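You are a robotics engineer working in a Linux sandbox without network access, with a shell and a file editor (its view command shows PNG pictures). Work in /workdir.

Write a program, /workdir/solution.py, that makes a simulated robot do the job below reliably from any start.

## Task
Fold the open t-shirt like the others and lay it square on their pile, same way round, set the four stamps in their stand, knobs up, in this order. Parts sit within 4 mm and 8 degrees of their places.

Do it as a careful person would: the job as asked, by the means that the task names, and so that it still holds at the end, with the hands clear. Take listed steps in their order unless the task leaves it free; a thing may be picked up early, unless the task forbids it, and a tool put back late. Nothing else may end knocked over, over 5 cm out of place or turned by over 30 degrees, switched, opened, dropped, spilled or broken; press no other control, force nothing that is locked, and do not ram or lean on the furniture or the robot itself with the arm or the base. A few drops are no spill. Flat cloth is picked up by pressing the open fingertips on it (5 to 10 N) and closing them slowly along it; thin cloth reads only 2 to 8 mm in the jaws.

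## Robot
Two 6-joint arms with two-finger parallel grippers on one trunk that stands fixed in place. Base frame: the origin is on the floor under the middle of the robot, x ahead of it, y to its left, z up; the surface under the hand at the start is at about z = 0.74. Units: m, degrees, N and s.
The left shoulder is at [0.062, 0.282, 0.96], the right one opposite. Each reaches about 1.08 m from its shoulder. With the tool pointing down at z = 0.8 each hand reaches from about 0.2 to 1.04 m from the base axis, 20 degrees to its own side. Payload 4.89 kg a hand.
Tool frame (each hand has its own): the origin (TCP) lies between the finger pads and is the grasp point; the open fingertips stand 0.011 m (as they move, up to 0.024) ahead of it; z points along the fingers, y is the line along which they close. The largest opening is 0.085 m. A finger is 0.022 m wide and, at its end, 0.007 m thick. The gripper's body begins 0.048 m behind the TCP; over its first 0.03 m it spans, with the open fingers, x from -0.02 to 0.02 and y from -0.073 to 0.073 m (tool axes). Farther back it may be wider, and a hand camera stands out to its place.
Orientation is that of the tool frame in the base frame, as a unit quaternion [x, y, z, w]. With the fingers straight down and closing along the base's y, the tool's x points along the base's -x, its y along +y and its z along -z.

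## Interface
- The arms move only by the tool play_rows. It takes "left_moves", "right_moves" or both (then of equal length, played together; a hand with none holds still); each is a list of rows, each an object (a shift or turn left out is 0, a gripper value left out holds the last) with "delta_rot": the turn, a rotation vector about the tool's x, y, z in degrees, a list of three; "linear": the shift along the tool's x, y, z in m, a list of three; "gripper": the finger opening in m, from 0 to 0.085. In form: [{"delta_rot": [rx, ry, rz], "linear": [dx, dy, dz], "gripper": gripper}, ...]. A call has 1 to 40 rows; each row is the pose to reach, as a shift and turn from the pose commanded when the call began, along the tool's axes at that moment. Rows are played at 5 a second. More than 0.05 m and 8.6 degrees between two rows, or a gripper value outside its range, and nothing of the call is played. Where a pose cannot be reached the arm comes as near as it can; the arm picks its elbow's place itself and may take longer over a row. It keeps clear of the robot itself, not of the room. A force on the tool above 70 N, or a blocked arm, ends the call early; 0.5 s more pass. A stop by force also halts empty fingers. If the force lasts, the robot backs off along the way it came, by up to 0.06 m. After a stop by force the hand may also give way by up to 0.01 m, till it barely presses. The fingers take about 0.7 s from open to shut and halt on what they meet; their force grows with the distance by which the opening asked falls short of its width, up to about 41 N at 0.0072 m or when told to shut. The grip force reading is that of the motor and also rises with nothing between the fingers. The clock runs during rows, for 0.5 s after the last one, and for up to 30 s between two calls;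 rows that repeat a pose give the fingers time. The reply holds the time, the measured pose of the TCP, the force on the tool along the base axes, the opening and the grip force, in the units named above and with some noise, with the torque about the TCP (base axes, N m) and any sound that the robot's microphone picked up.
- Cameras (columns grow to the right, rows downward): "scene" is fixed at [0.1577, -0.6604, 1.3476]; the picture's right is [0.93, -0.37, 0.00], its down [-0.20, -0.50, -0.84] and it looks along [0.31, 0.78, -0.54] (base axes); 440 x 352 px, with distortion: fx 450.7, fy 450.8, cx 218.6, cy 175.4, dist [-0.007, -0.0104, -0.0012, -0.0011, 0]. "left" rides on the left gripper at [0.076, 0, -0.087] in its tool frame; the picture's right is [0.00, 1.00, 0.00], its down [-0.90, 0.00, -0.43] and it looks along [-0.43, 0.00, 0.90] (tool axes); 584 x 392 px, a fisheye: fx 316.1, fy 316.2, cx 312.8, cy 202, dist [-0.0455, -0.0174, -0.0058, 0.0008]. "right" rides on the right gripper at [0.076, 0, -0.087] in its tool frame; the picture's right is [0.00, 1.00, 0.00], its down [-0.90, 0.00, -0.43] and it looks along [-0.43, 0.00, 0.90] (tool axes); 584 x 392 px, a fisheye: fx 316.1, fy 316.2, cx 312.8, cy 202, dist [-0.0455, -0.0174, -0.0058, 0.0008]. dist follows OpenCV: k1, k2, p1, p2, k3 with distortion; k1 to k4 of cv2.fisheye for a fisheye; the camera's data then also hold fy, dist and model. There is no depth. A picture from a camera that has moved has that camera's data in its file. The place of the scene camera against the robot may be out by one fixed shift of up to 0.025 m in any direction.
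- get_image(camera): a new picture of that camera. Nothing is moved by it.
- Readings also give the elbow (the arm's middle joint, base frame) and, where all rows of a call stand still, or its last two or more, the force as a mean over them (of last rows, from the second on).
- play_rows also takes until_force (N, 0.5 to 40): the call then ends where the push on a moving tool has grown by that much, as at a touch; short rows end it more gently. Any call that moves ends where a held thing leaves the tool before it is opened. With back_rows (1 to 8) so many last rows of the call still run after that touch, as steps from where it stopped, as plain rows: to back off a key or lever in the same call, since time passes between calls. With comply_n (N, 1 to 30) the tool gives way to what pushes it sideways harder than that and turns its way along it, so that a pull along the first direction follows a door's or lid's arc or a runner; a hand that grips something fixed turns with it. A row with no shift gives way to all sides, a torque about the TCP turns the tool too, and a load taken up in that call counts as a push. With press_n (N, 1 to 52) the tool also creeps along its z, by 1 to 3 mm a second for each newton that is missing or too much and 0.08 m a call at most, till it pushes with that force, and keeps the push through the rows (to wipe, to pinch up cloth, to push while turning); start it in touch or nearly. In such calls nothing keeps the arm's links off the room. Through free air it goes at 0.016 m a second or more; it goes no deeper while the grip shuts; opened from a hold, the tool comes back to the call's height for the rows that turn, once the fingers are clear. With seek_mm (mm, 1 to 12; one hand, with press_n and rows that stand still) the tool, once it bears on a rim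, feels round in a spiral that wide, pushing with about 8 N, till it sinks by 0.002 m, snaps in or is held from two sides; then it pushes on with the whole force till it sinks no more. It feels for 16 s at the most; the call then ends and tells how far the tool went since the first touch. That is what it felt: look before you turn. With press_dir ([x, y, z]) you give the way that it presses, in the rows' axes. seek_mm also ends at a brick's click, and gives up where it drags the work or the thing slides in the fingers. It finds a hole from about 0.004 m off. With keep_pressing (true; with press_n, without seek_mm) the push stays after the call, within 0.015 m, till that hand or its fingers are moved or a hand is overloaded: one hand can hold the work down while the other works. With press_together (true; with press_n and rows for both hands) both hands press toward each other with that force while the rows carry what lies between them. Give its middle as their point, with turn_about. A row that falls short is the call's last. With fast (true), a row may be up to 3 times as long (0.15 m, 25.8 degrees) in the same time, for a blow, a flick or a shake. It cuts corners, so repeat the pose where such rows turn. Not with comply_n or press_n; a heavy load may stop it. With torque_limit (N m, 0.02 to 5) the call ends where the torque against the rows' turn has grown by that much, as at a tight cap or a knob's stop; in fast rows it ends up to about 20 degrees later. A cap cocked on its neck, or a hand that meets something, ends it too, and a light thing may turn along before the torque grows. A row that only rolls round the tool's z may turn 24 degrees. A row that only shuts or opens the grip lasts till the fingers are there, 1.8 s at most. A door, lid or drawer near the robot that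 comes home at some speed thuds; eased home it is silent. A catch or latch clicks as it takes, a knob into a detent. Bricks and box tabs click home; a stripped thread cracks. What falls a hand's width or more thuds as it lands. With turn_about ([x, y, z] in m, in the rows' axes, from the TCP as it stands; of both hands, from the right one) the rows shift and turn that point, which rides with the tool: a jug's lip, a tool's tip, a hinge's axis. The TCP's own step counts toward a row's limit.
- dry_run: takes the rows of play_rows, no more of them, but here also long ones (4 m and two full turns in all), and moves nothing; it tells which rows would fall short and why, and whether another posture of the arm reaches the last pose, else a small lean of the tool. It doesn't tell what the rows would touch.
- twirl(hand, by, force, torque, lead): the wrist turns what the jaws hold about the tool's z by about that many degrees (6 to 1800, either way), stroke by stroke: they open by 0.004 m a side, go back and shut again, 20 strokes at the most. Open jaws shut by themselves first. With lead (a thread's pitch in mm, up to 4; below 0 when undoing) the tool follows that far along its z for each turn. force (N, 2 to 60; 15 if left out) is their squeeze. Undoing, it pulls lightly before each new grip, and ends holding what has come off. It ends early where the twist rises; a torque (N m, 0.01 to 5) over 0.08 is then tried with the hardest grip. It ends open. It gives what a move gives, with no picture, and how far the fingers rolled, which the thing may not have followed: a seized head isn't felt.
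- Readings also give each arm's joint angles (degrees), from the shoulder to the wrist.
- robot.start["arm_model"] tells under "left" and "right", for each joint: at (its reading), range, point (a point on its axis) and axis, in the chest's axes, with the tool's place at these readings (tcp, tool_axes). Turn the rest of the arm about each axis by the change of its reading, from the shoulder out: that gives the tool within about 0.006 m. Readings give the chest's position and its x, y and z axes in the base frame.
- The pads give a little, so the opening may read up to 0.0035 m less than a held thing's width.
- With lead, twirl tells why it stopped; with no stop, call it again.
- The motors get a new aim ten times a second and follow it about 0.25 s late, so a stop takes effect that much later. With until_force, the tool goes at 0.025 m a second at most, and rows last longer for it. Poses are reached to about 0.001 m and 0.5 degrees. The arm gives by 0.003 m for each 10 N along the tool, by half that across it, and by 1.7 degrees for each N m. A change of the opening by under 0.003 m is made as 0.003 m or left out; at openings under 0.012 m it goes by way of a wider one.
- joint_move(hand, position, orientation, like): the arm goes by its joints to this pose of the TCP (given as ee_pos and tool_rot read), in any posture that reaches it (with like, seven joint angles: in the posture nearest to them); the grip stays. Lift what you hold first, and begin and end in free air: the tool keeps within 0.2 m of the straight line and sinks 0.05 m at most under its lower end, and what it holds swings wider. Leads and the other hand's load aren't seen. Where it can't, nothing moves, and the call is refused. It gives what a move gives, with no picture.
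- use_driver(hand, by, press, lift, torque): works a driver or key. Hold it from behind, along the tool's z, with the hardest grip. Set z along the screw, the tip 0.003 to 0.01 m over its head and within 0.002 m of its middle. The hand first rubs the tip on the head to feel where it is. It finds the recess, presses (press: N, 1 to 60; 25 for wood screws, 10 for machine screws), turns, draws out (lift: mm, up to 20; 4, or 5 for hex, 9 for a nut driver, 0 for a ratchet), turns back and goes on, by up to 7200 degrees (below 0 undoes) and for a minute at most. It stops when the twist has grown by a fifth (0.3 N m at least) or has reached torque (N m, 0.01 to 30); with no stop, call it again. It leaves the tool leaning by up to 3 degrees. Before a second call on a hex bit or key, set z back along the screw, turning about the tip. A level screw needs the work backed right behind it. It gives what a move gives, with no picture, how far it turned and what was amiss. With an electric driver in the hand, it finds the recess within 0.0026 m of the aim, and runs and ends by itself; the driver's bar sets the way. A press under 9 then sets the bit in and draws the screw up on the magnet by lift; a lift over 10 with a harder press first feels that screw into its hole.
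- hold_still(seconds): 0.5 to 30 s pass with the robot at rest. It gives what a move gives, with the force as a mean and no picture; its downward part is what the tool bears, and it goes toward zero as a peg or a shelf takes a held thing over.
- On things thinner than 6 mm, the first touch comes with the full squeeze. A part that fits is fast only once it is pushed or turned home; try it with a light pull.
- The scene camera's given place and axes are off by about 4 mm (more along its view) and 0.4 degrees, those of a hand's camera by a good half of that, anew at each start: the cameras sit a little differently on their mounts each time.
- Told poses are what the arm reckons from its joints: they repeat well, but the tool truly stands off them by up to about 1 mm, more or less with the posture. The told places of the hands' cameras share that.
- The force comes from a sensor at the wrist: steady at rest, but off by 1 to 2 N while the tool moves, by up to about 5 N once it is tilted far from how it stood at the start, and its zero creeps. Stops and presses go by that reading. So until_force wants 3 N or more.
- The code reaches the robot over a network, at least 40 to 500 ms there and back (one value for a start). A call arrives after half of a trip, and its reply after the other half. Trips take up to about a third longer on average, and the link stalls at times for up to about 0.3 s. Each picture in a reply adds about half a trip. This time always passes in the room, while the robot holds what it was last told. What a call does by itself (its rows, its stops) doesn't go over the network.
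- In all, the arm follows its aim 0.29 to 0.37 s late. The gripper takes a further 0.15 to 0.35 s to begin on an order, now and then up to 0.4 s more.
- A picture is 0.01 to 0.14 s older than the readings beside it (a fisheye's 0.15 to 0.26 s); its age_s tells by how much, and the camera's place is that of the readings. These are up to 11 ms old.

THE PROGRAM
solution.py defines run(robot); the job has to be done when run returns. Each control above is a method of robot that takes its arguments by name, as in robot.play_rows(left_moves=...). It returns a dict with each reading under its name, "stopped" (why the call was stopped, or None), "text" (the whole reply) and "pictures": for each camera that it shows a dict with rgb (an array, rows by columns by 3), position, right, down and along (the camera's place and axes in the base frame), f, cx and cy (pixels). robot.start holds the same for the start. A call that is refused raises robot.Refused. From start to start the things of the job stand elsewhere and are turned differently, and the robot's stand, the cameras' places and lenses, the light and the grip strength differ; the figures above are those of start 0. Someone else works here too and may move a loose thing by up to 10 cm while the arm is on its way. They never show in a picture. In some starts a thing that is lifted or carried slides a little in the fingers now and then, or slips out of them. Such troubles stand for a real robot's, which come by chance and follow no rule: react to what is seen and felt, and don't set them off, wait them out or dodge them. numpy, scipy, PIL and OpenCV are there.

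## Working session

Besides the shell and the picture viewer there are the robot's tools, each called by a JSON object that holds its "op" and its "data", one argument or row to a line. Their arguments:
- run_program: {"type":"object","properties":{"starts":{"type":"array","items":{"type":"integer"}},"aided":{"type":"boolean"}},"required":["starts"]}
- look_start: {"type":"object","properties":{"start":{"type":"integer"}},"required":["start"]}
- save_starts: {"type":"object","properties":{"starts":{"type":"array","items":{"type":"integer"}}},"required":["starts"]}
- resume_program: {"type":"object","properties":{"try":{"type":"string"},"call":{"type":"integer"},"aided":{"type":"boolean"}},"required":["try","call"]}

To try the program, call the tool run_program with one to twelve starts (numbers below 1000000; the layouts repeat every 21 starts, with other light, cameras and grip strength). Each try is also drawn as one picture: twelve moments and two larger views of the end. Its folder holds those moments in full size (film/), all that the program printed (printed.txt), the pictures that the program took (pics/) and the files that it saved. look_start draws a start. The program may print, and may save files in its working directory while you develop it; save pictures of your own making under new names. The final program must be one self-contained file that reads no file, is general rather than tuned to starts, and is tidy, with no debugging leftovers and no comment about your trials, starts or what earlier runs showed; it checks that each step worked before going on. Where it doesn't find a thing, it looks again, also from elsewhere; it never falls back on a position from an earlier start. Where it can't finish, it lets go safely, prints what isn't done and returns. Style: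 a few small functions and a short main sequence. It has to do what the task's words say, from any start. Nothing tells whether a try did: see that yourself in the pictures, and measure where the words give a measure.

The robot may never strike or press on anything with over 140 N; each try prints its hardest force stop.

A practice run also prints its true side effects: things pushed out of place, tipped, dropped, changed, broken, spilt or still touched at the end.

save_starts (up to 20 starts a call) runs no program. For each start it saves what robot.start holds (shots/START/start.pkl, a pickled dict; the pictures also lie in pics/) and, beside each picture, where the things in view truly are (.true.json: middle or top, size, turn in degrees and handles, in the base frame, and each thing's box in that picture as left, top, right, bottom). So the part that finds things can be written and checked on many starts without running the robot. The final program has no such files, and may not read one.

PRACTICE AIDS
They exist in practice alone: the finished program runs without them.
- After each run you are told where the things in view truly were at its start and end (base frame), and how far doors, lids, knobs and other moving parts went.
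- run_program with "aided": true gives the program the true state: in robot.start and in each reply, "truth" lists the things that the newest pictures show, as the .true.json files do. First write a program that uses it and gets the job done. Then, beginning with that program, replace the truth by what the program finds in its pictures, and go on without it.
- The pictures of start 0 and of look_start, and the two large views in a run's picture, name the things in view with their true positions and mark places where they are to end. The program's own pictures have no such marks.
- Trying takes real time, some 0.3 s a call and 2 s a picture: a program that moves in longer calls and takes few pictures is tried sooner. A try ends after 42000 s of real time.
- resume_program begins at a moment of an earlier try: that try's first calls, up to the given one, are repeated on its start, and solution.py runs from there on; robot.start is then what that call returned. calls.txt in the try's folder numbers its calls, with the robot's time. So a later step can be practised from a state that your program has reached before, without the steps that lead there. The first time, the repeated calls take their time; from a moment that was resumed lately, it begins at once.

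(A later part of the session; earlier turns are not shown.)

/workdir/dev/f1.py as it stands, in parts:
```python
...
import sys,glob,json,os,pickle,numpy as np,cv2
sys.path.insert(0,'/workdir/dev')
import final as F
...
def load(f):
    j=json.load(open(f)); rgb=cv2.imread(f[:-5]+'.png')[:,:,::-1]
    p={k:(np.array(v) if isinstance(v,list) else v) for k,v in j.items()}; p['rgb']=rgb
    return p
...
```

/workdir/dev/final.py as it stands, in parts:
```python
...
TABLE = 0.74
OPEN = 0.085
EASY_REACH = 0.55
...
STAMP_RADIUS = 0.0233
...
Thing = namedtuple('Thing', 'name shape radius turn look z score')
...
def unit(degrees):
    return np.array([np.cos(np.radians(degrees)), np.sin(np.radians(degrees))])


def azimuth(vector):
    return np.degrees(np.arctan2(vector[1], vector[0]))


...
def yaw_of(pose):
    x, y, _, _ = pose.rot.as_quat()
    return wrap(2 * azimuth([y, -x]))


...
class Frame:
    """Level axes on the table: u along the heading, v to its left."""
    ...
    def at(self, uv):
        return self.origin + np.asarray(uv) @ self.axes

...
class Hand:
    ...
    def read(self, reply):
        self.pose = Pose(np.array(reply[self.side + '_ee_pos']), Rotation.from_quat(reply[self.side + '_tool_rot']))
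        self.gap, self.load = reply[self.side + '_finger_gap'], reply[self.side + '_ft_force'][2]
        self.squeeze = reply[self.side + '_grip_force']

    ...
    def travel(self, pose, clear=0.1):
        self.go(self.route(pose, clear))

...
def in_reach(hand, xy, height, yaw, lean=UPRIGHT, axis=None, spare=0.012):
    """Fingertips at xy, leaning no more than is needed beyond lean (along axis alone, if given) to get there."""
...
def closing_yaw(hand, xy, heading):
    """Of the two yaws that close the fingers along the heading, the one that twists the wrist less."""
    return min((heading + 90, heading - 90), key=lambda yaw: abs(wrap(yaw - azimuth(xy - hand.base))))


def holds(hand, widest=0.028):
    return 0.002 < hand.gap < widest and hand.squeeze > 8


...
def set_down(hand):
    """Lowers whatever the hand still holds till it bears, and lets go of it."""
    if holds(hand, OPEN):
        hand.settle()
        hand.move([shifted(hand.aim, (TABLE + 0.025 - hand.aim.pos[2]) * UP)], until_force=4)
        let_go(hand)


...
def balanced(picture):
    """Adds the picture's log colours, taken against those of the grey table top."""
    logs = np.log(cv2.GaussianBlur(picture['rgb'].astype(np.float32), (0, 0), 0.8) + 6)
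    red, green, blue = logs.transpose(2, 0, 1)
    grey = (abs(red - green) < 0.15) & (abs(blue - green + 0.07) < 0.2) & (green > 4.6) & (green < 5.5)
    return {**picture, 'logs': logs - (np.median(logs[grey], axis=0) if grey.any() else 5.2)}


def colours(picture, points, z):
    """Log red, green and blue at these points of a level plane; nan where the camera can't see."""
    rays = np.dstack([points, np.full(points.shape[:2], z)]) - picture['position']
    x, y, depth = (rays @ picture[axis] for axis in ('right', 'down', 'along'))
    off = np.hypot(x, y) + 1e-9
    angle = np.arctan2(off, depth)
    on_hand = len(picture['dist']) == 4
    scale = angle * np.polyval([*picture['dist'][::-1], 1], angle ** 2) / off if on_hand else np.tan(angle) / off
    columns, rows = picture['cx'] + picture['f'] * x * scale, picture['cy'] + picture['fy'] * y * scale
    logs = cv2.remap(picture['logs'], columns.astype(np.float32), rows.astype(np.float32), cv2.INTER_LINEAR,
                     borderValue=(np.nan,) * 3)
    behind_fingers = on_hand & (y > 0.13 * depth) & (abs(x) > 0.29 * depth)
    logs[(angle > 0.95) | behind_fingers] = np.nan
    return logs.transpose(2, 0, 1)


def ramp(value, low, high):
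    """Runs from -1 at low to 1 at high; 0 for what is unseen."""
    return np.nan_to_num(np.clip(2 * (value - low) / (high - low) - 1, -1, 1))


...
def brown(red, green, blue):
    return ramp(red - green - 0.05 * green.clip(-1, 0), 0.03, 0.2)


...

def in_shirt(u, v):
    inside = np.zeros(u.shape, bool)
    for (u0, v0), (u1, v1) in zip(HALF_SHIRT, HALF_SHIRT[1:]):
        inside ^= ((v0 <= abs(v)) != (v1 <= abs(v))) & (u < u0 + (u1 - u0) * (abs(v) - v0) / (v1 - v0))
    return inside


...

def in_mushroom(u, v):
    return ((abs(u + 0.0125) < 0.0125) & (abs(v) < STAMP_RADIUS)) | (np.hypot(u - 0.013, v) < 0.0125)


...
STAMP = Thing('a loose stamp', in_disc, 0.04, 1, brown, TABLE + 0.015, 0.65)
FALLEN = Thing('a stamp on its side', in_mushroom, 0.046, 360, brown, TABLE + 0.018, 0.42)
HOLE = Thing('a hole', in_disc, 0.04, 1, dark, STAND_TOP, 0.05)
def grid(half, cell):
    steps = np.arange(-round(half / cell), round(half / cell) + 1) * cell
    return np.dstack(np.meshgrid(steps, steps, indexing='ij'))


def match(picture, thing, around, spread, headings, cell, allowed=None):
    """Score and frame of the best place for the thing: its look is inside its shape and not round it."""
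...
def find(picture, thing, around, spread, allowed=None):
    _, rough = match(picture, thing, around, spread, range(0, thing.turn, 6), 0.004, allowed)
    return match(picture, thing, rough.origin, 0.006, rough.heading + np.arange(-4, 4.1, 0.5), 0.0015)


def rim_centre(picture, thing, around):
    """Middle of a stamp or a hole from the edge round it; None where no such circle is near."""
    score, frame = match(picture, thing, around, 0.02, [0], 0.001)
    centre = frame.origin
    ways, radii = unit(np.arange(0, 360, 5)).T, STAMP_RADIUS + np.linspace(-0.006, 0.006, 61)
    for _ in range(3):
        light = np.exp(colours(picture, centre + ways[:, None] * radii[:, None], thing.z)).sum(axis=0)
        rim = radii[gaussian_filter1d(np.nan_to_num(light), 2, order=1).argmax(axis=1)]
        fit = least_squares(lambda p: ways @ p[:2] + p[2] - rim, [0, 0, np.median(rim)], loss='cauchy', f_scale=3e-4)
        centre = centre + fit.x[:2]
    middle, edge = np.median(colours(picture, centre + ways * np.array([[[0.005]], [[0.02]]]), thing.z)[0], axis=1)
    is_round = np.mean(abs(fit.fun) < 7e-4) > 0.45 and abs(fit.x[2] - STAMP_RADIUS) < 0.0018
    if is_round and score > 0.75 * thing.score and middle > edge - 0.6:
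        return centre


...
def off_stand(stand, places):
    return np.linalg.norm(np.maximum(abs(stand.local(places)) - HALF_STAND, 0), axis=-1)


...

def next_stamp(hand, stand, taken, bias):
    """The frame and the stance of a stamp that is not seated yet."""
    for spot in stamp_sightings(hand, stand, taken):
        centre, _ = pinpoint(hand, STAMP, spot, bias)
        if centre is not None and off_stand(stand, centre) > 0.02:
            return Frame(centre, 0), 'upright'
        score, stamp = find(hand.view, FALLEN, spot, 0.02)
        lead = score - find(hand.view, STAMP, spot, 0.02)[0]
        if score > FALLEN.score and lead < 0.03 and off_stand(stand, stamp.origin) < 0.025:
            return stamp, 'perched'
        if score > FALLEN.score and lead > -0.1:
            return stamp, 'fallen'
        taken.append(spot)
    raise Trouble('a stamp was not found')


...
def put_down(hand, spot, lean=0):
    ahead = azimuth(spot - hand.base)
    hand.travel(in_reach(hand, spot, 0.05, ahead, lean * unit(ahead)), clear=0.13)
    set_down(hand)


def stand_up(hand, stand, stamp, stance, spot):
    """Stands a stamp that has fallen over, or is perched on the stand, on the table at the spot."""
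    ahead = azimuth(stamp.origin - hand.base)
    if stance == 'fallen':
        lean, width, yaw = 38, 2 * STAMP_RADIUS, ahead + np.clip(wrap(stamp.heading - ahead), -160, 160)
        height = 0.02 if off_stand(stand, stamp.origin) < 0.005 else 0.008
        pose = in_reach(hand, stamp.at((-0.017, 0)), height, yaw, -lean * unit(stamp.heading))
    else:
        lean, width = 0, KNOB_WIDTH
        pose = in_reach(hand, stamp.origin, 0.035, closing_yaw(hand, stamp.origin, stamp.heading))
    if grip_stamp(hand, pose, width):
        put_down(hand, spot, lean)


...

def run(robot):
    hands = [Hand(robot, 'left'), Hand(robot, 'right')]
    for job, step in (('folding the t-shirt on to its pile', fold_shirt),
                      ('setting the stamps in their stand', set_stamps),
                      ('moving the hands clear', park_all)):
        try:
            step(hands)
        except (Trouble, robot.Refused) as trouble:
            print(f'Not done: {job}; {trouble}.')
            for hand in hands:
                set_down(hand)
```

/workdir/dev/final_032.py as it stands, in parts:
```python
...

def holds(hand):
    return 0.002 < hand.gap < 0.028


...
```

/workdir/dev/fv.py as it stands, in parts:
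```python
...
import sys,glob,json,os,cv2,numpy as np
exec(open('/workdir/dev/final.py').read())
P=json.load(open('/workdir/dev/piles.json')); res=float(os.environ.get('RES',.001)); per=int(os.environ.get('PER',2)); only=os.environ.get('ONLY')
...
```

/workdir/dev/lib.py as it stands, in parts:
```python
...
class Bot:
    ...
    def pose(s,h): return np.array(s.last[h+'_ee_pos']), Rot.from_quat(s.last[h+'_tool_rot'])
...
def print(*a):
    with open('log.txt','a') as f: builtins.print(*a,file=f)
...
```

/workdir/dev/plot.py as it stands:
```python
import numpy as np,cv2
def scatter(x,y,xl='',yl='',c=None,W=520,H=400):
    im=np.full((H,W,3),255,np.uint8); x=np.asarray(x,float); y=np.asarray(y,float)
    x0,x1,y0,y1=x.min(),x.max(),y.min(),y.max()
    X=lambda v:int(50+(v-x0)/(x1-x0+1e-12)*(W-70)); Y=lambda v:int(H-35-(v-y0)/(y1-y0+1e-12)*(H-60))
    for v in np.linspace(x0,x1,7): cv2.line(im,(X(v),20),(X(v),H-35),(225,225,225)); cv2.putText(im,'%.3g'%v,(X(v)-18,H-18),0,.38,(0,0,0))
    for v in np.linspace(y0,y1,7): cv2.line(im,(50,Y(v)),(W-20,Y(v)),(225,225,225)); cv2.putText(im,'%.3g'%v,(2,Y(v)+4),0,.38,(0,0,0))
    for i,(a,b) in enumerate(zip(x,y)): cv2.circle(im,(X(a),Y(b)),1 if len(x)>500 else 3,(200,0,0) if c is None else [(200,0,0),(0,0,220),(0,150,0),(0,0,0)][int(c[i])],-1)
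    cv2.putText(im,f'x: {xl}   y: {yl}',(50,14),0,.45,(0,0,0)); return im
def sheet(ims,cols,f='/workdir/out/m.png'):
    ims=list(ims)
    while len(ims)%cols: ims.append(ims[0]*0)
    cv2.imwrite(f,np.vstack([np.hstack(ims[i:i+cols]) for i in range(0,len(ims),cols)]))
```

{"op": "run_program", "data": {
  "starts": [11,9,18,2],
  "aided": true
}}

```text
start 11: the program ran to its end; ended at 638 s after 508 calls; force stops 0; side effects: pt stamp3 on the floor; picture: runs/036_start11/film.png
truly, at the start (base frame, m): blue t-shirt middle [0.506, -0.25, 0.742], its own corners (two of the hem, then the upper outer ends) [[0.283, -0.428, 0.742], [0.266, -0.096, 0.742], [0.608, 0.008, 0.743], [0.634, -0.496, 0.743]], the middle of its top edge [0.709, -0.239, 0.742], 100% lying open; round stamp middle [0.33, 0.267, 0.763], turned 78.0 degrees; round stamp middle [0.392, 0.081, 0.763], turned 101.0 degrees; round stamp middle [0.371, 0.16, 0.763], turned -15.0 degrees; round stamp middle [0.44, 0.239, 0.763], turned -103.0 degrees; stamp stand middle [0.565, 0.15, 0.749], turned -90.0 degrees; kit case middle [0.855, 0.11, 0.757], turned 90.0 degrees
truly, at the end (base frame, m): blue t-shirt middle [0.506, -0.25, 0.742], its own corners (two of the hem, then the upper outer ends) [[0.283, -0.428, 0.742], [0.266, -0.096, 0.742], [0.608, 0.008, 0.743], [0.634, -0.496, 0.743]], the middle of its top edge [0.709, -0.239, 0.742], 100% lying open; round stamp middle [0.564, 0.122, 0.769], turned 77.0 degrees; round stamp middle [0.564, 0.066, 0.769], turned 111.0 degrees; round stamp middle [0.565, 0.177, 0.769], turned -29.0 degrees; round stamp middle [0.5, 0.874, 0.019], turned 63.0 degrees; folded blue t-shirt middle [0.524, -0.636, 0.771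], turned -109.0 degrees; folded blue t-shirt middle [0.522, -0.631, 0.75], turned -111.0 degrees; hexagonal resist block middle [0.75, -0.545, 0.758], turned 107.0 degrees
seated 0 upright [-0.068  0.171] 46 ('true tilt', 0, 0.763, [-1.0, -0.0]) skipped 0
seated 1 upright [0.011 0.192] 40 ('true tilt', 0, 0.763, [-0.0, 0.0]) skipped 0
DROP at [-0.019 -0.035]
seated 1 fallen [-0.026 -0.078] -108 ('true tilt', 111, 0.759, [-15.0, 0.0]) skipped 0
   grip True (0.0462, 20.7) lean [26. 26.] sq 20.7
seated 1 fallen [0.091 0.123] -103 ('true tilt', 0, 0.763, [-1.0, 1.0]) skipped 0
   grip True (0.0449, 20.9) lean [23. 29.] sq 20.9
seated 1 upright [0.117 0.231] 30 ('true tilt', 0, 0.763, [-0.0, 0.0]) skipped 0
seated 2 fallen [-0.005  0.179] 108 ('true tilt', 111, 0.759, [-2.0, 2.0]) skipped 0
   grip True (0.0255, 21.1) lean [-13. -35.] sq 19.8
seated 2 fallen [0.096 0.205] -3 ('true tilt', 111, 0.759, [-1.0, 1.0]) skipped 0
   grip True (0.0456, 20.5) lean [-31.  20.] sq 20.5
seated 2 fallen [0.098 0.201] 3 ('true tilt', 111, 0.759, [-3.0, 2.0]) skipped 0
   grip True (0.0452, 20.7) lean [-33.  16.] sq 20.7
seated 2 fallen [0.098 0.2  ] -4 ('true tilt', 111, 0.759, [-1.0, 1.0]) skipped 0
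   grip True (0.0456, 20.8) lean [-31.  20.] sq 20.8
seated 2 fallen [0.094 0.203] 4 ('true tilt', 111, 0.759, [-1.0, 1.0]) skipped 0
   grip True (0.0456, 20.5) lean [-34.  16.] sq 20.5
seated 2 fallen [0.081 0.21 ] 17 ('true tilt', 111, 0.759, [-1.0, 1.0]) skipped 0
   grip True (0.0452, 20.1) lean [-36.  10.] sq 20.1
seated 2 fallen [0.105 0.211] -4 ('true tilt', 111, 0.759, [-2.0, 2.0]) skipped 0
   grip True (0.0456, 20.8) lean [-31.  20.] sq 20.8
   NOT ARRIVED [ 0.081 17.374] stopped in row 7 (left hand): the held thing left the tool; the commanded pose is now the measured one [11.4, 1.0, 0.0, 130.2, 118.7, 94.7, -19.3] t: 458.1 left_ee_pos: [0.3787, 0.2392, 0.8696] left_tool_rot: [0.267, 0.957, 0.033, -0.111] left_ft_force: [-0.7, -0.2, -0.5] left_moment: [0.06, -0.12, -0.01] 
seated 2 upright [0.008 0.078] 32 ('true tilt', 0, 0.763, [-1.0, -0.0]) skipped 0
DROP at [ 0.045 -0.034]
seated 2 fallen [ 0.046 -0.029] -107 ('true tilt', 0, 0.781, [-5.0, 2.0]) skipped 0
   grip True (0.0255, 20.8) lean [23. 28.] sq 19.9
seated 2 fallen [0.023 0.107] 180 ('true tilt', 111, 0.759, [-1.0, 2.0]) skipped 0
   grip True (0.0476, 20.6) lean [ 31. -19.] sq 20.6
seated 2 upright [0.012 0.101] 33 ('true tilt', 0, 0.763, [-1.0, -0.0]) skipped 0
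NOT DONE a stamp was not found

start 9: the program ran to its end; ended at 300 s after 281 calls; force stops 0; side effects: none; picture: runs/036_start9/film.png
truly, at the start (base frame, m): blue t-shirt middle [0.744, 0.25, 0.742], its own corners (two of the hem, then the upper outer ends) [[0.966, 0.428, 0.742], [0.984, 0.096, 0.742], [0.642, -0.008, 0.743], [0.616, 0.496, 0.743]], the middle of its top edge [0.541, 0.239, 0.742], 100% lying open; round stamp middle [0.874, 0.031, 0.763], turned -140.0 degrees; round stamp middle [0.849, -0.147, 0.763], turned 6.0 degrees; round stamp middle [0.84, -0.058, 0.763], turned 106.0 degrees; round stamp middle [0.955, -0.162, 0.763], turned -105.0 degrees; kit case middle [0.395, -0.11, 0.757], turned -90.0 degrees; stamp stand middle [0.685, -0.15, 0.749], turned 90.0 degrees; hexagonal resist block middle [0.5, 0.545, 0.758], turned -73.0 degrees; blue indigo pot middle [0.425, 0.545, 0.766], turned -90.0 degrees; folded blue t-shirt middle [0.776, 0.655, 0.771], turned 98.0 degrees
truly, at the end (base frame, m): blue t-shirt middle [0.744, 0.25, 0.742], its own corners (two of the hem, then the upper outer ends) [[0.966, 0.428, 0.742], [0.984, 0.096, 0.742], [0.642, -0.008, 0.743], [0.616, 0.496, 0.743]], the middle of its top edge [0.541, 0.239, 0.742], 100% lying open; round stamp middle [0.685, -0.122, 0.769], turned -123.0 degrees; round stamp middle [0.685, -0.234, 0.769], turned 3.0 degrees; round stamp middle [0.685, -0.066, 0.769], turned 109.0 degrees; round stamp middle [0.686, -0.178, 0.769], turned -100.0 degrees; blue indigo pot middle [0.425, 0.545, 0.766], turned -90.0 degrees; hexagonal resist block middle [0.5, 0.545, 0.758], turned -73.0 degrees; red madder pot middle [0.387, 0.625,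 0.766], turned -90.0 degrees; square resist block middle [0.462, 0.625, 0.758], turned -73.0 degrees; triangular resist block middle [0.356, 0.547, 0.758], turned -73.0 degrees; purple logwood pot middle [0.312, 0.625, 0.766], turned -90.0 degrees; yellow weld pot middle [0.275, 0.545, 0.766], turned -90.0 degrees; napkin middle [0.37, 0.26, 0.741], its own corners [[0.206, 0.127, 0.741], [0.502, 0.097, 0.742], [0.528, 0.392, 0.741], [0.242, 0.422, 0.741]], 99% lying open; folded blue t-shirt middle [0.776, 0.655, 0.771], turned 98.0 degrees
seated 0 upright [ 0.005 -0.164] -19 ('true tilt', 0, 0.763, [-0.0, -0.0]) skipped 0
seated 1 upright [ 0.094 -0.155] -25 ('true tilt', 0, 0.763, [-0.0, -0.0]) skipped 0
DROP at [-0.03 -0.04]
seated 1 upright [-0.01 -0.27] -16 ('true tilt', 0, 0.763, [-1.0, -0.0]) skipped 1
seated 2 upright [ 0.183 -0.189] -29 ('true tilt', 0, 0.763, [-1.0, 0.0]) skipped 1
DROP at [ 0.024 -0.034]
seated 2 fallen [ 0.024 -0.085] -22 ('true tilt', 91, 0.763, [3.0, -2.0]) skipped 1
   grip True (0.0456, 30.0) lean [-33.   2.] sq 30.0
seated 2 fallen [-0.022 -0.126] -56 ('true tilt', 111, 0.759, [0.0, -2.0]) skipped 0
   grip True (0.0456, 29.1) lean [-29.  22.] sq 29.1
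seated 2 upright [ 0.182 -0.185] -29 ('true tilt', 0, 0.763, [-1.0, -0.0]) skipped 0
seated 3 upright [ 0.16 -0.14] -29 ('true tilt', 0, 0.763, [-0.0, -0.0]) skipped 0

start 18: the program ran to its end; ended at 517 s after 585 calls; force stops 0; side effects: none; picture: runs/036_start18/film.png
truly, at the start (base frame, m): blue t-shirt middle [0.806, -0.25, 0.742], its own corners (two of the hem, then the upper outer ends) [[0.583, -0.428, 0.742], [0.566, -0.096, 0.742], [0.908, 0.008, 0.743], [0.934, -0.496, 0.743]], the middle of its top edge [1.009, -0.239, 0.742], 100% lying open; round stamp middle [0.771, 0.147, 0.763], turned -76.0 degrees; round stamp middle [0.657, 0.232, 0.763], turned -23.0 degrees; round stamp middle [0.722, 0.048, 0.763], turned -4.0 degrees; round stamp middle [0.6, 0.093, 0.763], turned -89.0 degrees
truly, at the end (base frame, m): blue t-shirt middle [0.806, -0.25, 0.742], its own corners (two of the hem, then the upper outer ends) [[0.583, -0.428, 0.742], [0.566, -0.096, 0.742], [0.908, 0.008, 0.743], [0.934, -0.496, 0.743]], the middle of its top edge [1.009, -0.239, 0.742], 100% lying open; round stamp middle [0.865, 0.122, 0.769], turned 79.0 degrees; round stamp middle [0.866, 0.178, 0.769], turned -70.0 degrees; round stamp middle [0.865, 0.066, 0.769], turned 2.0 degrees; round stamp middle [0.866, 0.234, 0.769], turned -71.0 degrees
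seated 0 upright [-0.103  0.141] 29 ('true tilt', 0, 0.763, [1.0, 1.0]) skipped 0
seated 1 upright [-0.003  0.093] 21 ('true tilt', 0, 0.763, [1.0, 1.0]) skipped 0
DROP at [-0.047  0.037]
seated 1 fallen [-0.047  0.122] -156 ('true tilt', 111, 0.759, [0.0, 1.0]) skipped 0
   grip True (0.0456, 31.2) lean [38. -0.] sq 31.2
seated 1 upright [0.004 0.111] 21 ('true tilt', 0, 0.763, [1.0, 0.0]) skipped 0
seated 2 fallen [-0.123 -0.156] 160 ('true tilt', 0, 0.769, [157.0, -37.0]) skipped 0
   grip False (0.0251, 31.5) lean [ 31. -26.] sq 0.0
seated 2 fallen [-0.119 -0.155] 159 ('true tilt', 0, 0.769, [157.0, -33.0]) skipped 0
   grip False (0.0251, 31.5) lean [ 31. -26.] sq 0.1
seated 2 fallen [-0.116 -0.158] 159 ('true tilt', 0, 0.769, [157.0, -33.0]) skipped 0
   grip False (0.0251, 31.5) lean [ 31. -26.] sq 0.0
seated 2 fallen [-0.116 -0.159] 159 ('true tilt', 0, 0.769, [157.0, -33.0]) skipped 0
   grip False (0.0251, 31.5) lean [ 31. -26.] sq 0.0
seated 2 fallen [-0.117 -0.156] 159 ('true tilt', 0, 0.769, [157.0, -31.0]) skipped 0
   grip False (0.0251, 31.5) lean [ 31. -26.] sq 0.1
seated 2 fallen [-0.117 -0.156] 159 ('true tilt', 0, 0.769, [157.0, -31.0]) skipped 0
   grip False (0.0251, 31.5) lean [ 31. -26.] sq 0.0
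seated 2 fallen [-0.117 -0.155] 159 ('true tilt', 0, 0.769, [156.0, -31.0]) skipped 0
   grip False (0.0251, 31.5) lean [ 31. -26.] sq 0.0
seated 2 fallen [-0.117 -0.156] 159 ('true tilt', 0, 0.769, [157.0, -31.0]) skipped 0
   grip False (0.0251, 31.5) lean [ 31. -26.] sq 0.1
seated 2 fallen [-0.115 -0.157] 150 ('true tilt', 0, 0.769, [157.0, -29.0]) skipped 0
   grip False (0.0251, 31.5) lean [ 26. -30.] sq 0.0
seated 2 upright [0.081 0.208] 17 ('true tilt', 0, 0.763, [1.0, 1.0]) skipped 1
DROP at [0.009 0.04 ]
seated 2 perched [0.013 0.048] 75 ('true tilt', 35, 0.771, [5.0, 5.0]) skipped 0
   grip False (0.0, 25.7) lean [ 0. -0.] sq 0.0
seated 2 upright [0.019 0.073] 19 ('true tilt', 0, 0.763, [1.0, 1.0]) skipped 0
   grip False (0.0, 25.2) lean [ 0. -0.] sq 0.0
seated 2 upright [0.063 0.102] 16 ('true tilt', 0, 0.763, [1.0, 1.0]) skipped 0
seated 3 fallen [-0.114 -0.157] 159 ('true tilt', 0, 0.769, [156.0, -30.0]) skipped 0
   grip False (0.0255, 31.8) lean [ 27. -25.] sq 0.1
seated 3 upright [-0.059  0.263] 31 ('true tilt', 0, 0.763, [1.0, 1.0]) skipped 0

start 2: the program ran to its end; ended at 297 s after 247 calls; force stops 0; side effects: none; picture: runs/036_start2/film.png
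truly, at the start (base frame, m): blue t-shirt middle [0.744, 0.15, 0.742], its own corners (two of the hem, then the upper outer ends) [[0.966, 0.328, 0.742], [0.984, -0.004, 0.742], [0.642, -0.108, 0.743], [0.616, 0.396, 0.743]], the middle of its top edge [0.541, 0.139, 0.742], 100% lying open; round stamp middle [0.922, -0.083, 0.763], turned -154.0 degrees; round stamp middle [0.78, -0.139, 0.763], turned 20.0 degrees; round stamp middle [0.857, -0.17, 0.763], turned -144.0 degrees; round stamp middle [0.873, -0.365, 0.763], turned 126.0 degrees; napkin middle [0.37, 0.16, 0.741], its own corners [[0.206, 0.027, 0.741], [0.502, -0.003, 0.742], [0.528, 0.292, 0.741], [0.242, 0.322, 0.741]], 99% lying open; kit case middle [0.395, -0.21, 0.757], turned -90.0 degrees; stamp stand middle [0.685, -0.25, 0.749], turned 90.0 degrees; hexagonal resist block middle [0.5, 0.445, 0.758], turned -73.0 degrees; blue indigo pot middle [0.425, 0.445, 0.766], turned -90.0 degrees
truly, at the end (base frame, m): blue t-shirt middle [0.744, 0.15, 0.742], its own corners (two of the hem, then the upper outer ends) [[0.966, 0.328, 0.742], [0.984, -0.004, 0.742], [0.642, -0.108, 0.743], [0.616, 0.396, 0.743]], the middle of its top edge [0.541, 0.139, 0.742], 100% lying open; round stamp middle [0.686, -0.279, 0.769], turned -162.0 degrees; round stamp middle [0.685, -0.165, 0.769], turned -100.0 degrees; round stamp middle [0.685, -0.333, 0.769], turned -150.0 degrees; round stamp middle [0.685, -0.223, 0.769], turned -22.0 degrees; red madder pot middle [0.387, 0.525, 0.766], turned -90.0 degrees; square resist block middle [0.462, 0.525, 0.758], turned -73.0 degrees; blue indigo pot middle [0.425, 0.445, 0.766], turned -90.0 degrees; purple logwood pot middle [0.312, 0.525, 0.766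], turned -90.0 degrees; hexagonal resist block middle [0.5, 0.445, 0.758], turned -73.0 degrees; triangular resist block middle [0.356, 0.447, 0.758], turned -73.0 degrees; yellow weld pot middle [0.275, 0.445, 0.766], turned -90.0 degrees; folded blue t-shirt middle [0.739, 0.531, 0.771], turned 77.0 degrees; folded blue t-shirt middle [0.741, 0.53, 0.75], turned 75.0 degrees; kit case middle [0.395, -0.21, 0.757], turned -90.0 degrees
seated 0 upright [ 0.08  -0.171] -17 ('true tilt', 0, 0.763, [0.0, -1.0]) skipped 0
seated 1 upright [ 0.11  -0.094] -21 ('true tilt', 0, 0.763, [0.0, -1.0]) skipped 0
DROP at [-0.026  0.036]
seated 1 upright [ 0.167 -0.236] -21 ('true tilt', 0, 0.763, [0.0, -1.0]) skipped 0
seated 2 upright [-0.115 -0.187] -4 ('true tilt', 0, 0.763, [-0.0, -0.0]) skipped 0
DROP at [0.03  0.036]
seated 2 fallen [0.031 0.084] 162 ('true tilt', 91, 0.763, [3.0, 0.0]) skipped 0
   grip False (0.0, 30.0) lean [38.  1.] sq 0.0
seated 2 fallen [0.03  0.084] 168 ('true tilt', 91, 0.763, [3.0, -0.0]) skipped 0
   grip True (0.0459, 38.0) lean [38.  5.] sq 38.0
seated 2 upright [-0.116 -0.177] -4 ('true tilt', 0, 0.763, [0.0, -1.0]) skipped 0
seated 3 fallen [-0.035  0.076] 145 ('true tilt', 91, 0.762, [3.0, -1.0]) skipped 0
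   grip True (0.0455, 37.6) lean [ 35. -13.] sq 37.6
seated 3 upright [-0.119 -0.167] -4 ('true tilt', 0, 0.763, [-0.0, -1.0]) skipped 0
```

```bash
cd /workdir; cp dev/final_032.py solution.py; cat > dev/h2v.py <<'EOF'
# h2v.py run : close looks (cropped) of a run with scores
import sys,glob,os,json,cv2,numpy as np,pickle
sys.path.insert(0,'/workdir/dev')
import final as F
from f1 import load
from plot import sheet
def band(p,fr):
    blue=np.nan_to_num(F.colours(p,fr.at(F.grid(.016,.001)-(.012,0)),F.FALLEN.z)[2])
    ridge=blue[4:-4]-np.maximum(blue[:-8],blue[8:])
    return np.percentile(ridge.max(axis=0),30)
ims=[];keep=[]
for run in sys.argv[1:]:
    C=sorted((int(os.path.basename(f).split('_')[0]),f) for f in glob.glob(f'/workdir/runs/{run}/pics/*.json') if '000_' not in f and 'true' not in f)
    seen=[]
    for n,f in C:
        p=load(f)
        if p['position'][2]>1 or any(np.linalg.norm(p['position']-q)<.006 for q in seen): continue
        seen.append(p['position']); p=F.balanced(p); c=p['position'][:2]
        if F.rim_centre(p,F.HOLE,c) is not None and F.find(p,F.STAMP,c,.02)[0]<.3: continue
        a,fa=F.find(p,F.STAMP,c,.02); b,fb=F.find(p,F.FALLEN,c,.02); w=band(p,fb)
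        if F.rim_centre(p,F.STAMP,c) is not None and w<.3: continue
        im=np.ascontiguousarray(p['rgb'][0:150,230:395,::-1]); cv2.putText(im,f'{run[9:]}:{n} d{a*100:.0f} f{b*100:.0f} b{w*100:.0f}',(2,144),0,.42,(0,0,255),1)
        def px(q):
            r=np.r_[q,.758]-p['position']; x,y,d=(r@p[k] for k in('right','down','along')); o=np.hypot(x,y); s=np.arctan2(o,d)/o
            return int(p['cx']+p['f']*x*s-230),int(p['cy']+p['f']*y*s)
        cv2.arrowedLine(im,px(fb.at((-.012,0))),px(fb.at((.015,0))),(0,255,0),1)
        ims.append((w,im))
sheet([i for w,i in sorted(ims,key=lambda x:-x[0])],9)
EOF
python3 dev/h2v.py 035_start0 035_start9 035_start18 035_start4 036_start11 036_start9 036_start18 036_start2
```

```text
(no output)
```

View /workdir/out/m.png

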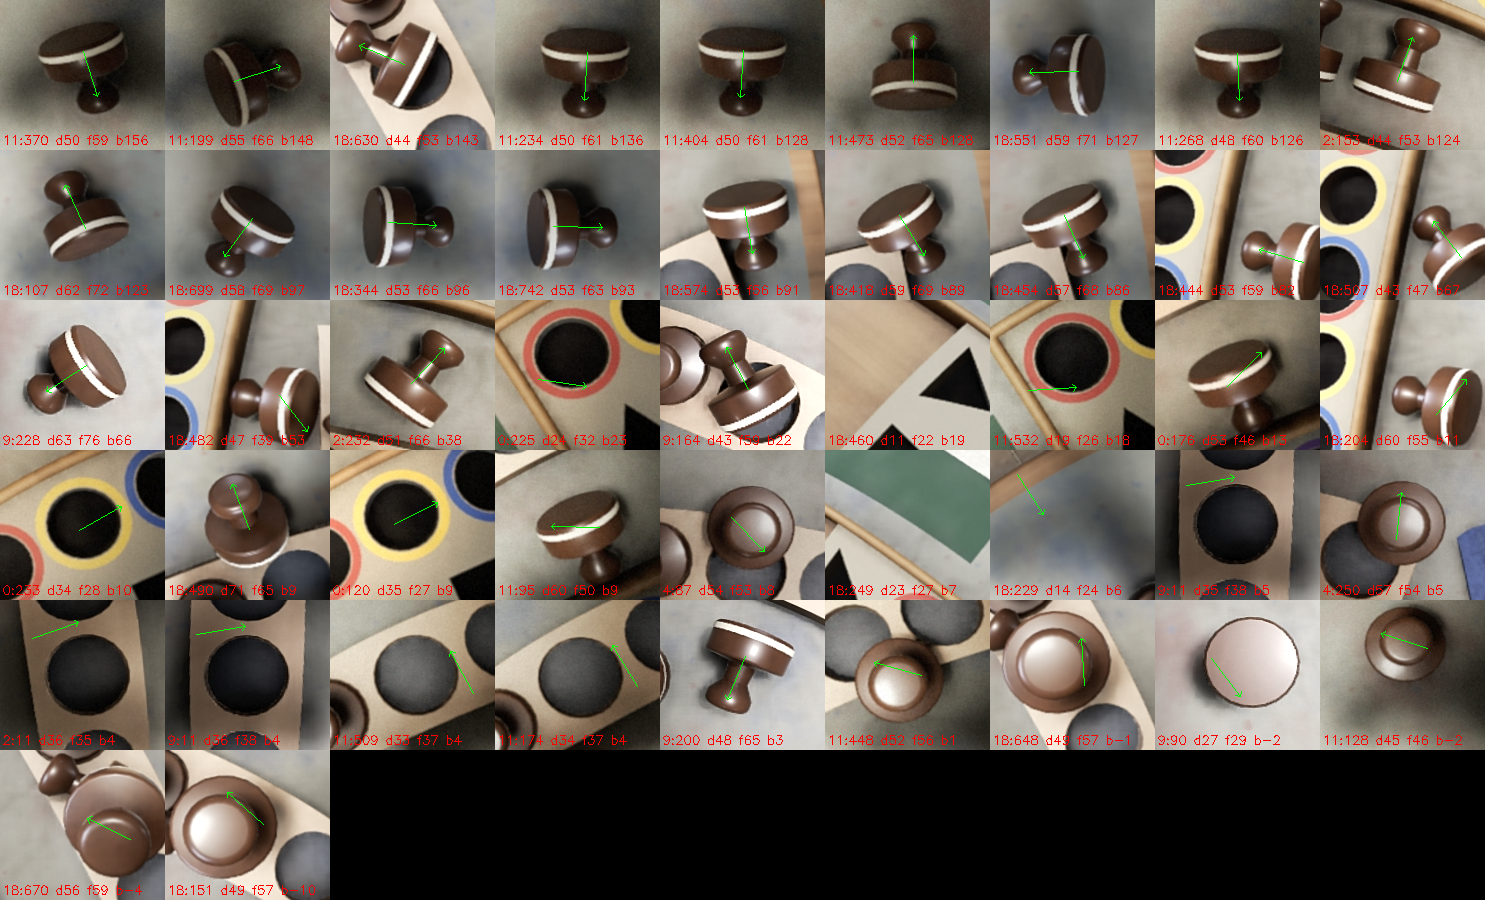

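```bash
cd /workdir; python3 - <<'EOF'
s=open('dev/final.py').read()
def rep(a,b,cnt=1):
    global s
    assert s.count(a)==cnt,(a,s.count(a))
    s=s.replace(a,b)
rep('''def in_mushroom(u, v):
    return ((abs(u + 0.0125) < 0.0125) & (abs(v) < STAMP_RADIUS)) | (np.hypot(u - 0.013, v) < 0.0125)
''','''def in_band(u, v):
    return (abs(u) < 0.002) & (abs(v) < 0.018)
''')
rep('''def in_shirt(u, v):''','''def white_line(red, green, blue):
    return ramp(cv2.morphologyEx(np.nan_to_num(blue), cv2.MORPH_TOPHAT, np.ones((9, 9))), 0.2, 0.7)


def in_shirt(u, v):''')
rep("FALLEN = Thing('a stamp on its side', in_mushroom, 0.046, 360, brown, TABLE + 0.018, 0.42)","BAND = Thing('the band of a stamp', in_band, 0.032, 180, white_line, TABLE + 0.035, 0.5)")
rep('''def next_stamp(''','''def fallen_stamp(picture, around):
    """The frame of a stamp on its side, from the white band round its foot toward its knob; None if there is none."""
    score, band = match(picture, BAND, around, 0.03, range(0, BAND.turn, 4), 0.001)

    def wood(frame):
        return brown(*colours(picture, frame.at(grid(0.006, 0.002) + (0.021, 0)), BAND.z)).mean()

    stamp = max(band, Frame(band.origin, band.heading + 180), key=wood)
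    if score > BAND.score and wood(stamp) > 0:
        return stamp


def next_stamp(''')
open('dev/final.py','w').write(s)
EOF
cat > dev/h2v.py <<'EOF'
import sys,glob,os,json,cv2,numpy as np,pickle
sys.path.insert(0,'/workdir/dev')
import final as F
from f1 import load
from multiprocessing import Pool
def work(run):
    out=[]
    C=sorted((int(os.path.basename(f).split('_')[0]),f) for f in glob.glob(f'{run}/pics/*.json') if '000_' not in f and 'true' not in f)
    seen=[]
    for n,f in C:
        j=json.load(open(f))
        if j['position'][2]>1 or j['position'][2]<.92 or any(np.linalg.norm(np.array(j['position'])-q)<.004 for q in seen): continue
        p=load(f); seen.append(p['position']); p=F.balanced(p); c=p['position'][:2]
        a,fa=F.match(p,F.STAMP,c,.02,[0],.001); b,fb=F.match(p,F.BAND,c,.03,range(0,180,4),.001)
        st=F.rim_centre(p,F.STAMP._replace(score=-9),c) is not None
        w=[F.brown(*F.colours(p,fb.at(F.grid(.006,.002)+(.021*k,0)),F.BAND.z)).mean() for k in (1,-1)]
        k=1 if w[0]>w[1] else -1
        im=np.ascontiguousarray(p['rgb'][0:150,230:395,::-1]); cv2.putText(im,f'{run.split("start")[1]}:{n} d{a*100:.0f} b{b*100:.0f} w{max(w)*100:.0f}',(2,144),0,.4,(0,0,255),1)
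        def px(q):
            r=np.r_[q,.775]-p['position']; x,y,d=(r@p[k] for k in('right','down','along')); o=np.hypot(x,y); s=np.arctan2(o,d)/o
            return int(p['cx']+p['f']*x*s-230),int(p['cy']+p['f']*y*s)
        if b>.3: cv2.arrowedLine(im,px(fb.origin),px(fb.at((.025*k,0))),(0,255,0),1)
        out.append((run,n,a,b,max(w),st,im))
    return out
if __name__=='__main__':
    D=sorted(d for b in ('021','026','027','031','032','033','035','036') for d in glob.glob(f'/workdir/runs/{b}_start*'))
    with Pool(2) as P: R=sum(P.map(work,D),[])
    pickle.dump(R,open('/workdir/out/close.pkl','wb')); print(len(R))
EOF
time python3 dev/h2v.py; cat > dev/h2w.py <<'EOF'
import pickle,sys
sys.path.insert(0,'/workdir/dev')
from plot import sheet
R=pickle.load(open('/workdir/out/close.pkl','rb'))
A=sorted(R,key=lambda r:-r[3])[:54]
B=sorted([r for r in R if r[5] and .3<r[2]],key=lambda r:r[2])
print(len(B),[round(r[2],2) for r in B[:70]])
sheet([r[-1] for r in A],9); sheet([r[-1] for r in B if r[2]>.36][:36],9,'/workdir/out/n.png')
EOF
python3 dev/h2w.py
```

```text
793
316 [np.float32(0.45), np.float32(0.45), np.float32(0.5), np.float32(0.53), np.float32(0.55), np.float32(0.56), np.float32(0.57), np.float32(0.6), np.float32(0.6), np.float32(0.61), np.float32(0.61), np.float32(0.61), np.float32(0.63), np.float32(0.63), np.float32(0.63), np.float32(0.63), np.float32(0.63), np.float32(0.63), np.float32(0.64), np.float32(0.64), np.float32(0.64), np.float32(0.65), np.float32(0.65), np.float32(0.65), np.float32(0.65), np.float32(0.65), np.float32(0.65), np.float32(0.66), np.float32(0.66), np.float32(0.66), np.float32(0.66), np.float32(0.66), np.float32(0.66), np.float32(0.66), np.float32(0.66), np.float32(0.67), np.float32(0.67), np.float32(0.67), np.float32(0.67), np.float32(0.67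), np.float32(0.68), np.float32(0.68), np.float32(0.68), np.float32(0.68), np.float32(0.68), np.float32(0.68), np.float32(0.68), np.float32(0.68), np.float32(0.68), np.float32(0.68), np.float32(0.68), np.float32(0.69), np.float32(0.69), np.float32(0.69), np.float32(0.69), np.float32(0.69), np.float32(0.69), np.float32(0.69), np.float32(0.69), np.float32(0.69), np.float32(0.69), np.float32(0.7), np.float32(0.7), np.float32(0.7), np.float32(0.7), np.float32(0.7), np.float32(0.7), np.float32(0.7), np.float32(0.7), np.float32(0.71)]
real	0m44.423s
user	1m20.105s
sys	0m1.107s
```

View /workdir/out/m.png

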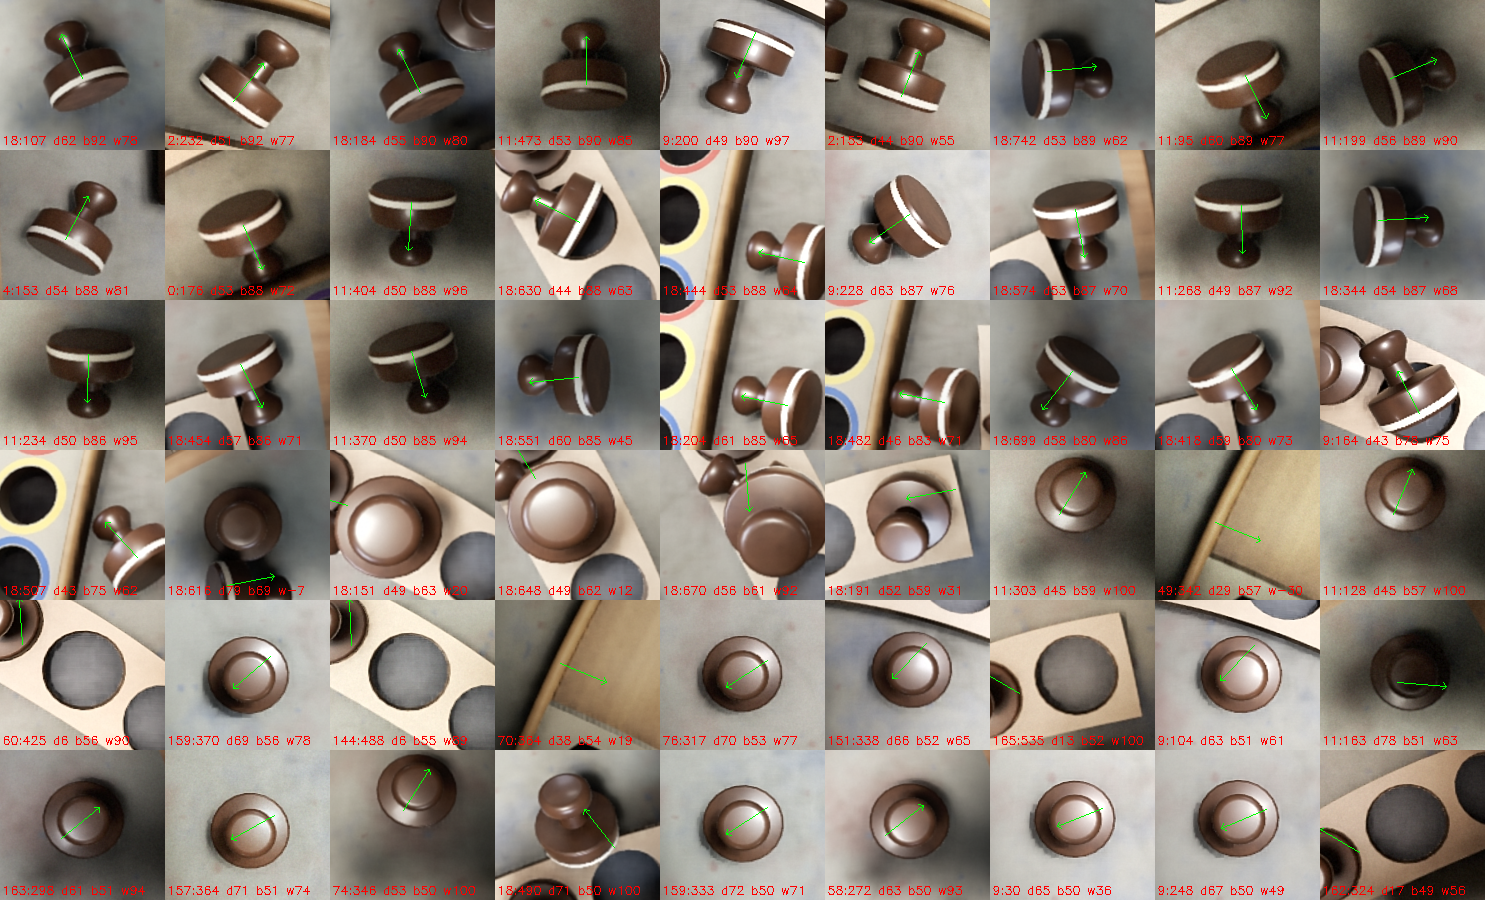

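View /workdir/out/n.png

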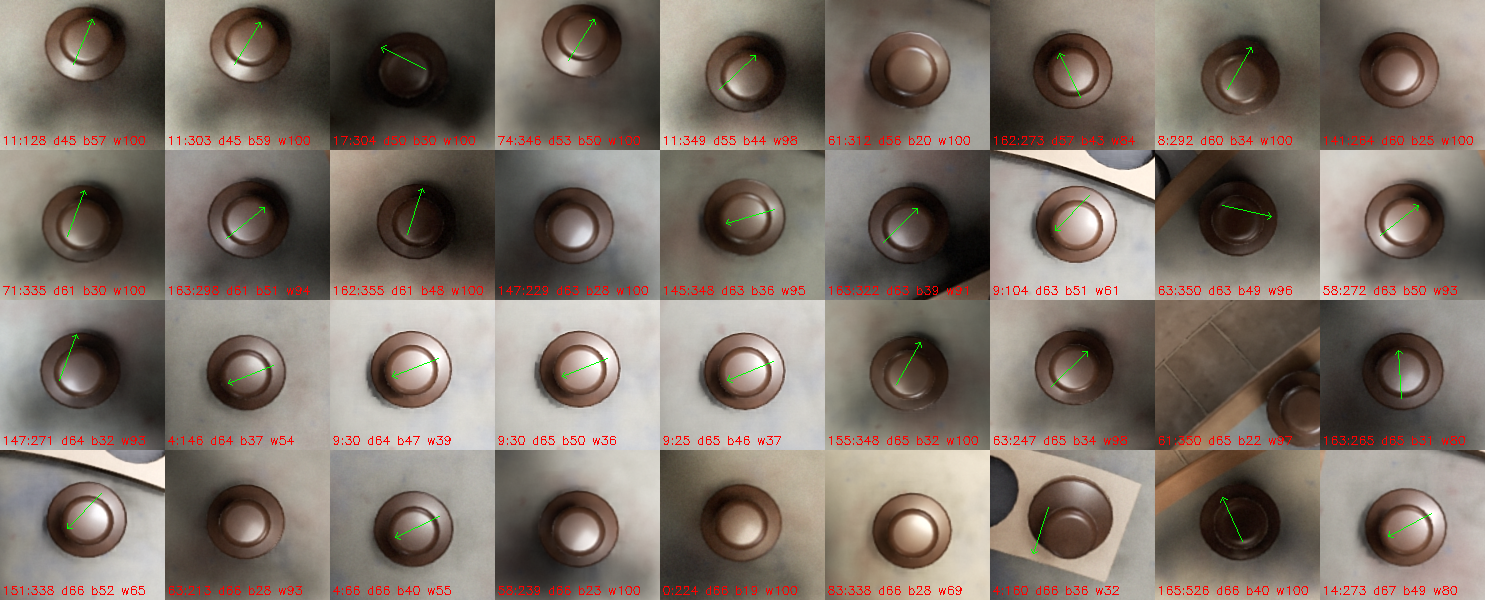

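```bash
cd /workdir; python3 - <<'EOF'
s=open('dev/final.py').read()
def rep(a,b,cnt=1):
    global s
    assert s.count(a)==cnt,(a,s.count(a))
    s=s.replace(a,b)
rep("TABLE + 0.035, 0.5)","TABLE + 0.035, 0.72)")
rep("score > 0.75 * thing.score and middle","score > 0.5 * thing.score and middle")
i=s.index("        score, stamp = find(hand.view, FALLEN"); j=s.index("        taken.append(spot)")
s=s[:i]+'''        fallen = fallen_stamp(hand.view, spot)
        if fallen:
            return fallen, 'fallen'
        score, perched = find(hand.view, STAMP, spot, 0.02)
        if score > 0.65 * STAMP.score and off_stand(stand, perched.origin) < 0.03:
            return perched, 'perched'
'''+s[j:]
rep("stamp.at((-0.017, 0))","stamp.at((-0.004, 0))")
rep("closing_yaw(hand, stamp.origin, stamp.heading))","closing_yaw(hand, stamp.origin, stand.heading + 90))")
rep('''    ahead = azimuth(spot - hand.base)
    hand.travel(in_reach(hand, spot, 0.05, ahead, lean * unit(ahead)), clear=0.13)
''','''    """Stands the held stamp on the table, the fingers leaning outward, or sideways where the arm lacks room."""
    yaw = azimuth(spot - hand.base) + 90 * (lean > 0 and np.linalg.norm(spot - hand.base) < EASY_REACH)
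    hand.travel(in_reach(hand, spot, 0.05, yaw, lean * unit(yaw)), clear=0.13)
''')
rep('''def holds(hand, widest=0.028):
    return 0.002 < hand.gap < widest and hand.squeeze > 8
''','''def holds(hand):
    return 0.002 < hand.gap < 0.028
''')
rep("    if holds(hand, OPEN):","    if hand.gap > 0.002 and hand.squeeze > 8:")
open('dev/final.py','w').write(s)
h=open('dev/h2.py').read()
h=h.replace("def run(robot)","""_set = set_down
def set_down(hand):
    if hand.gap > .03: print('   set down lean', np.round(np.degrees(np.arcsin(hand.pose.rot.apply([0, 0, 1])[:2]))), 'yaw', round(yaw_of(hand.pose)), hand.gap)
    _set(hand)

def run(robot)""")
open('dev/h2.py','w').write(h)
EOF
cat dev/final.py dev/h2.py > solution.py; python3 -c "import ast;ast.parse(open('solution.py').read())"
```

```text
(no output)
```

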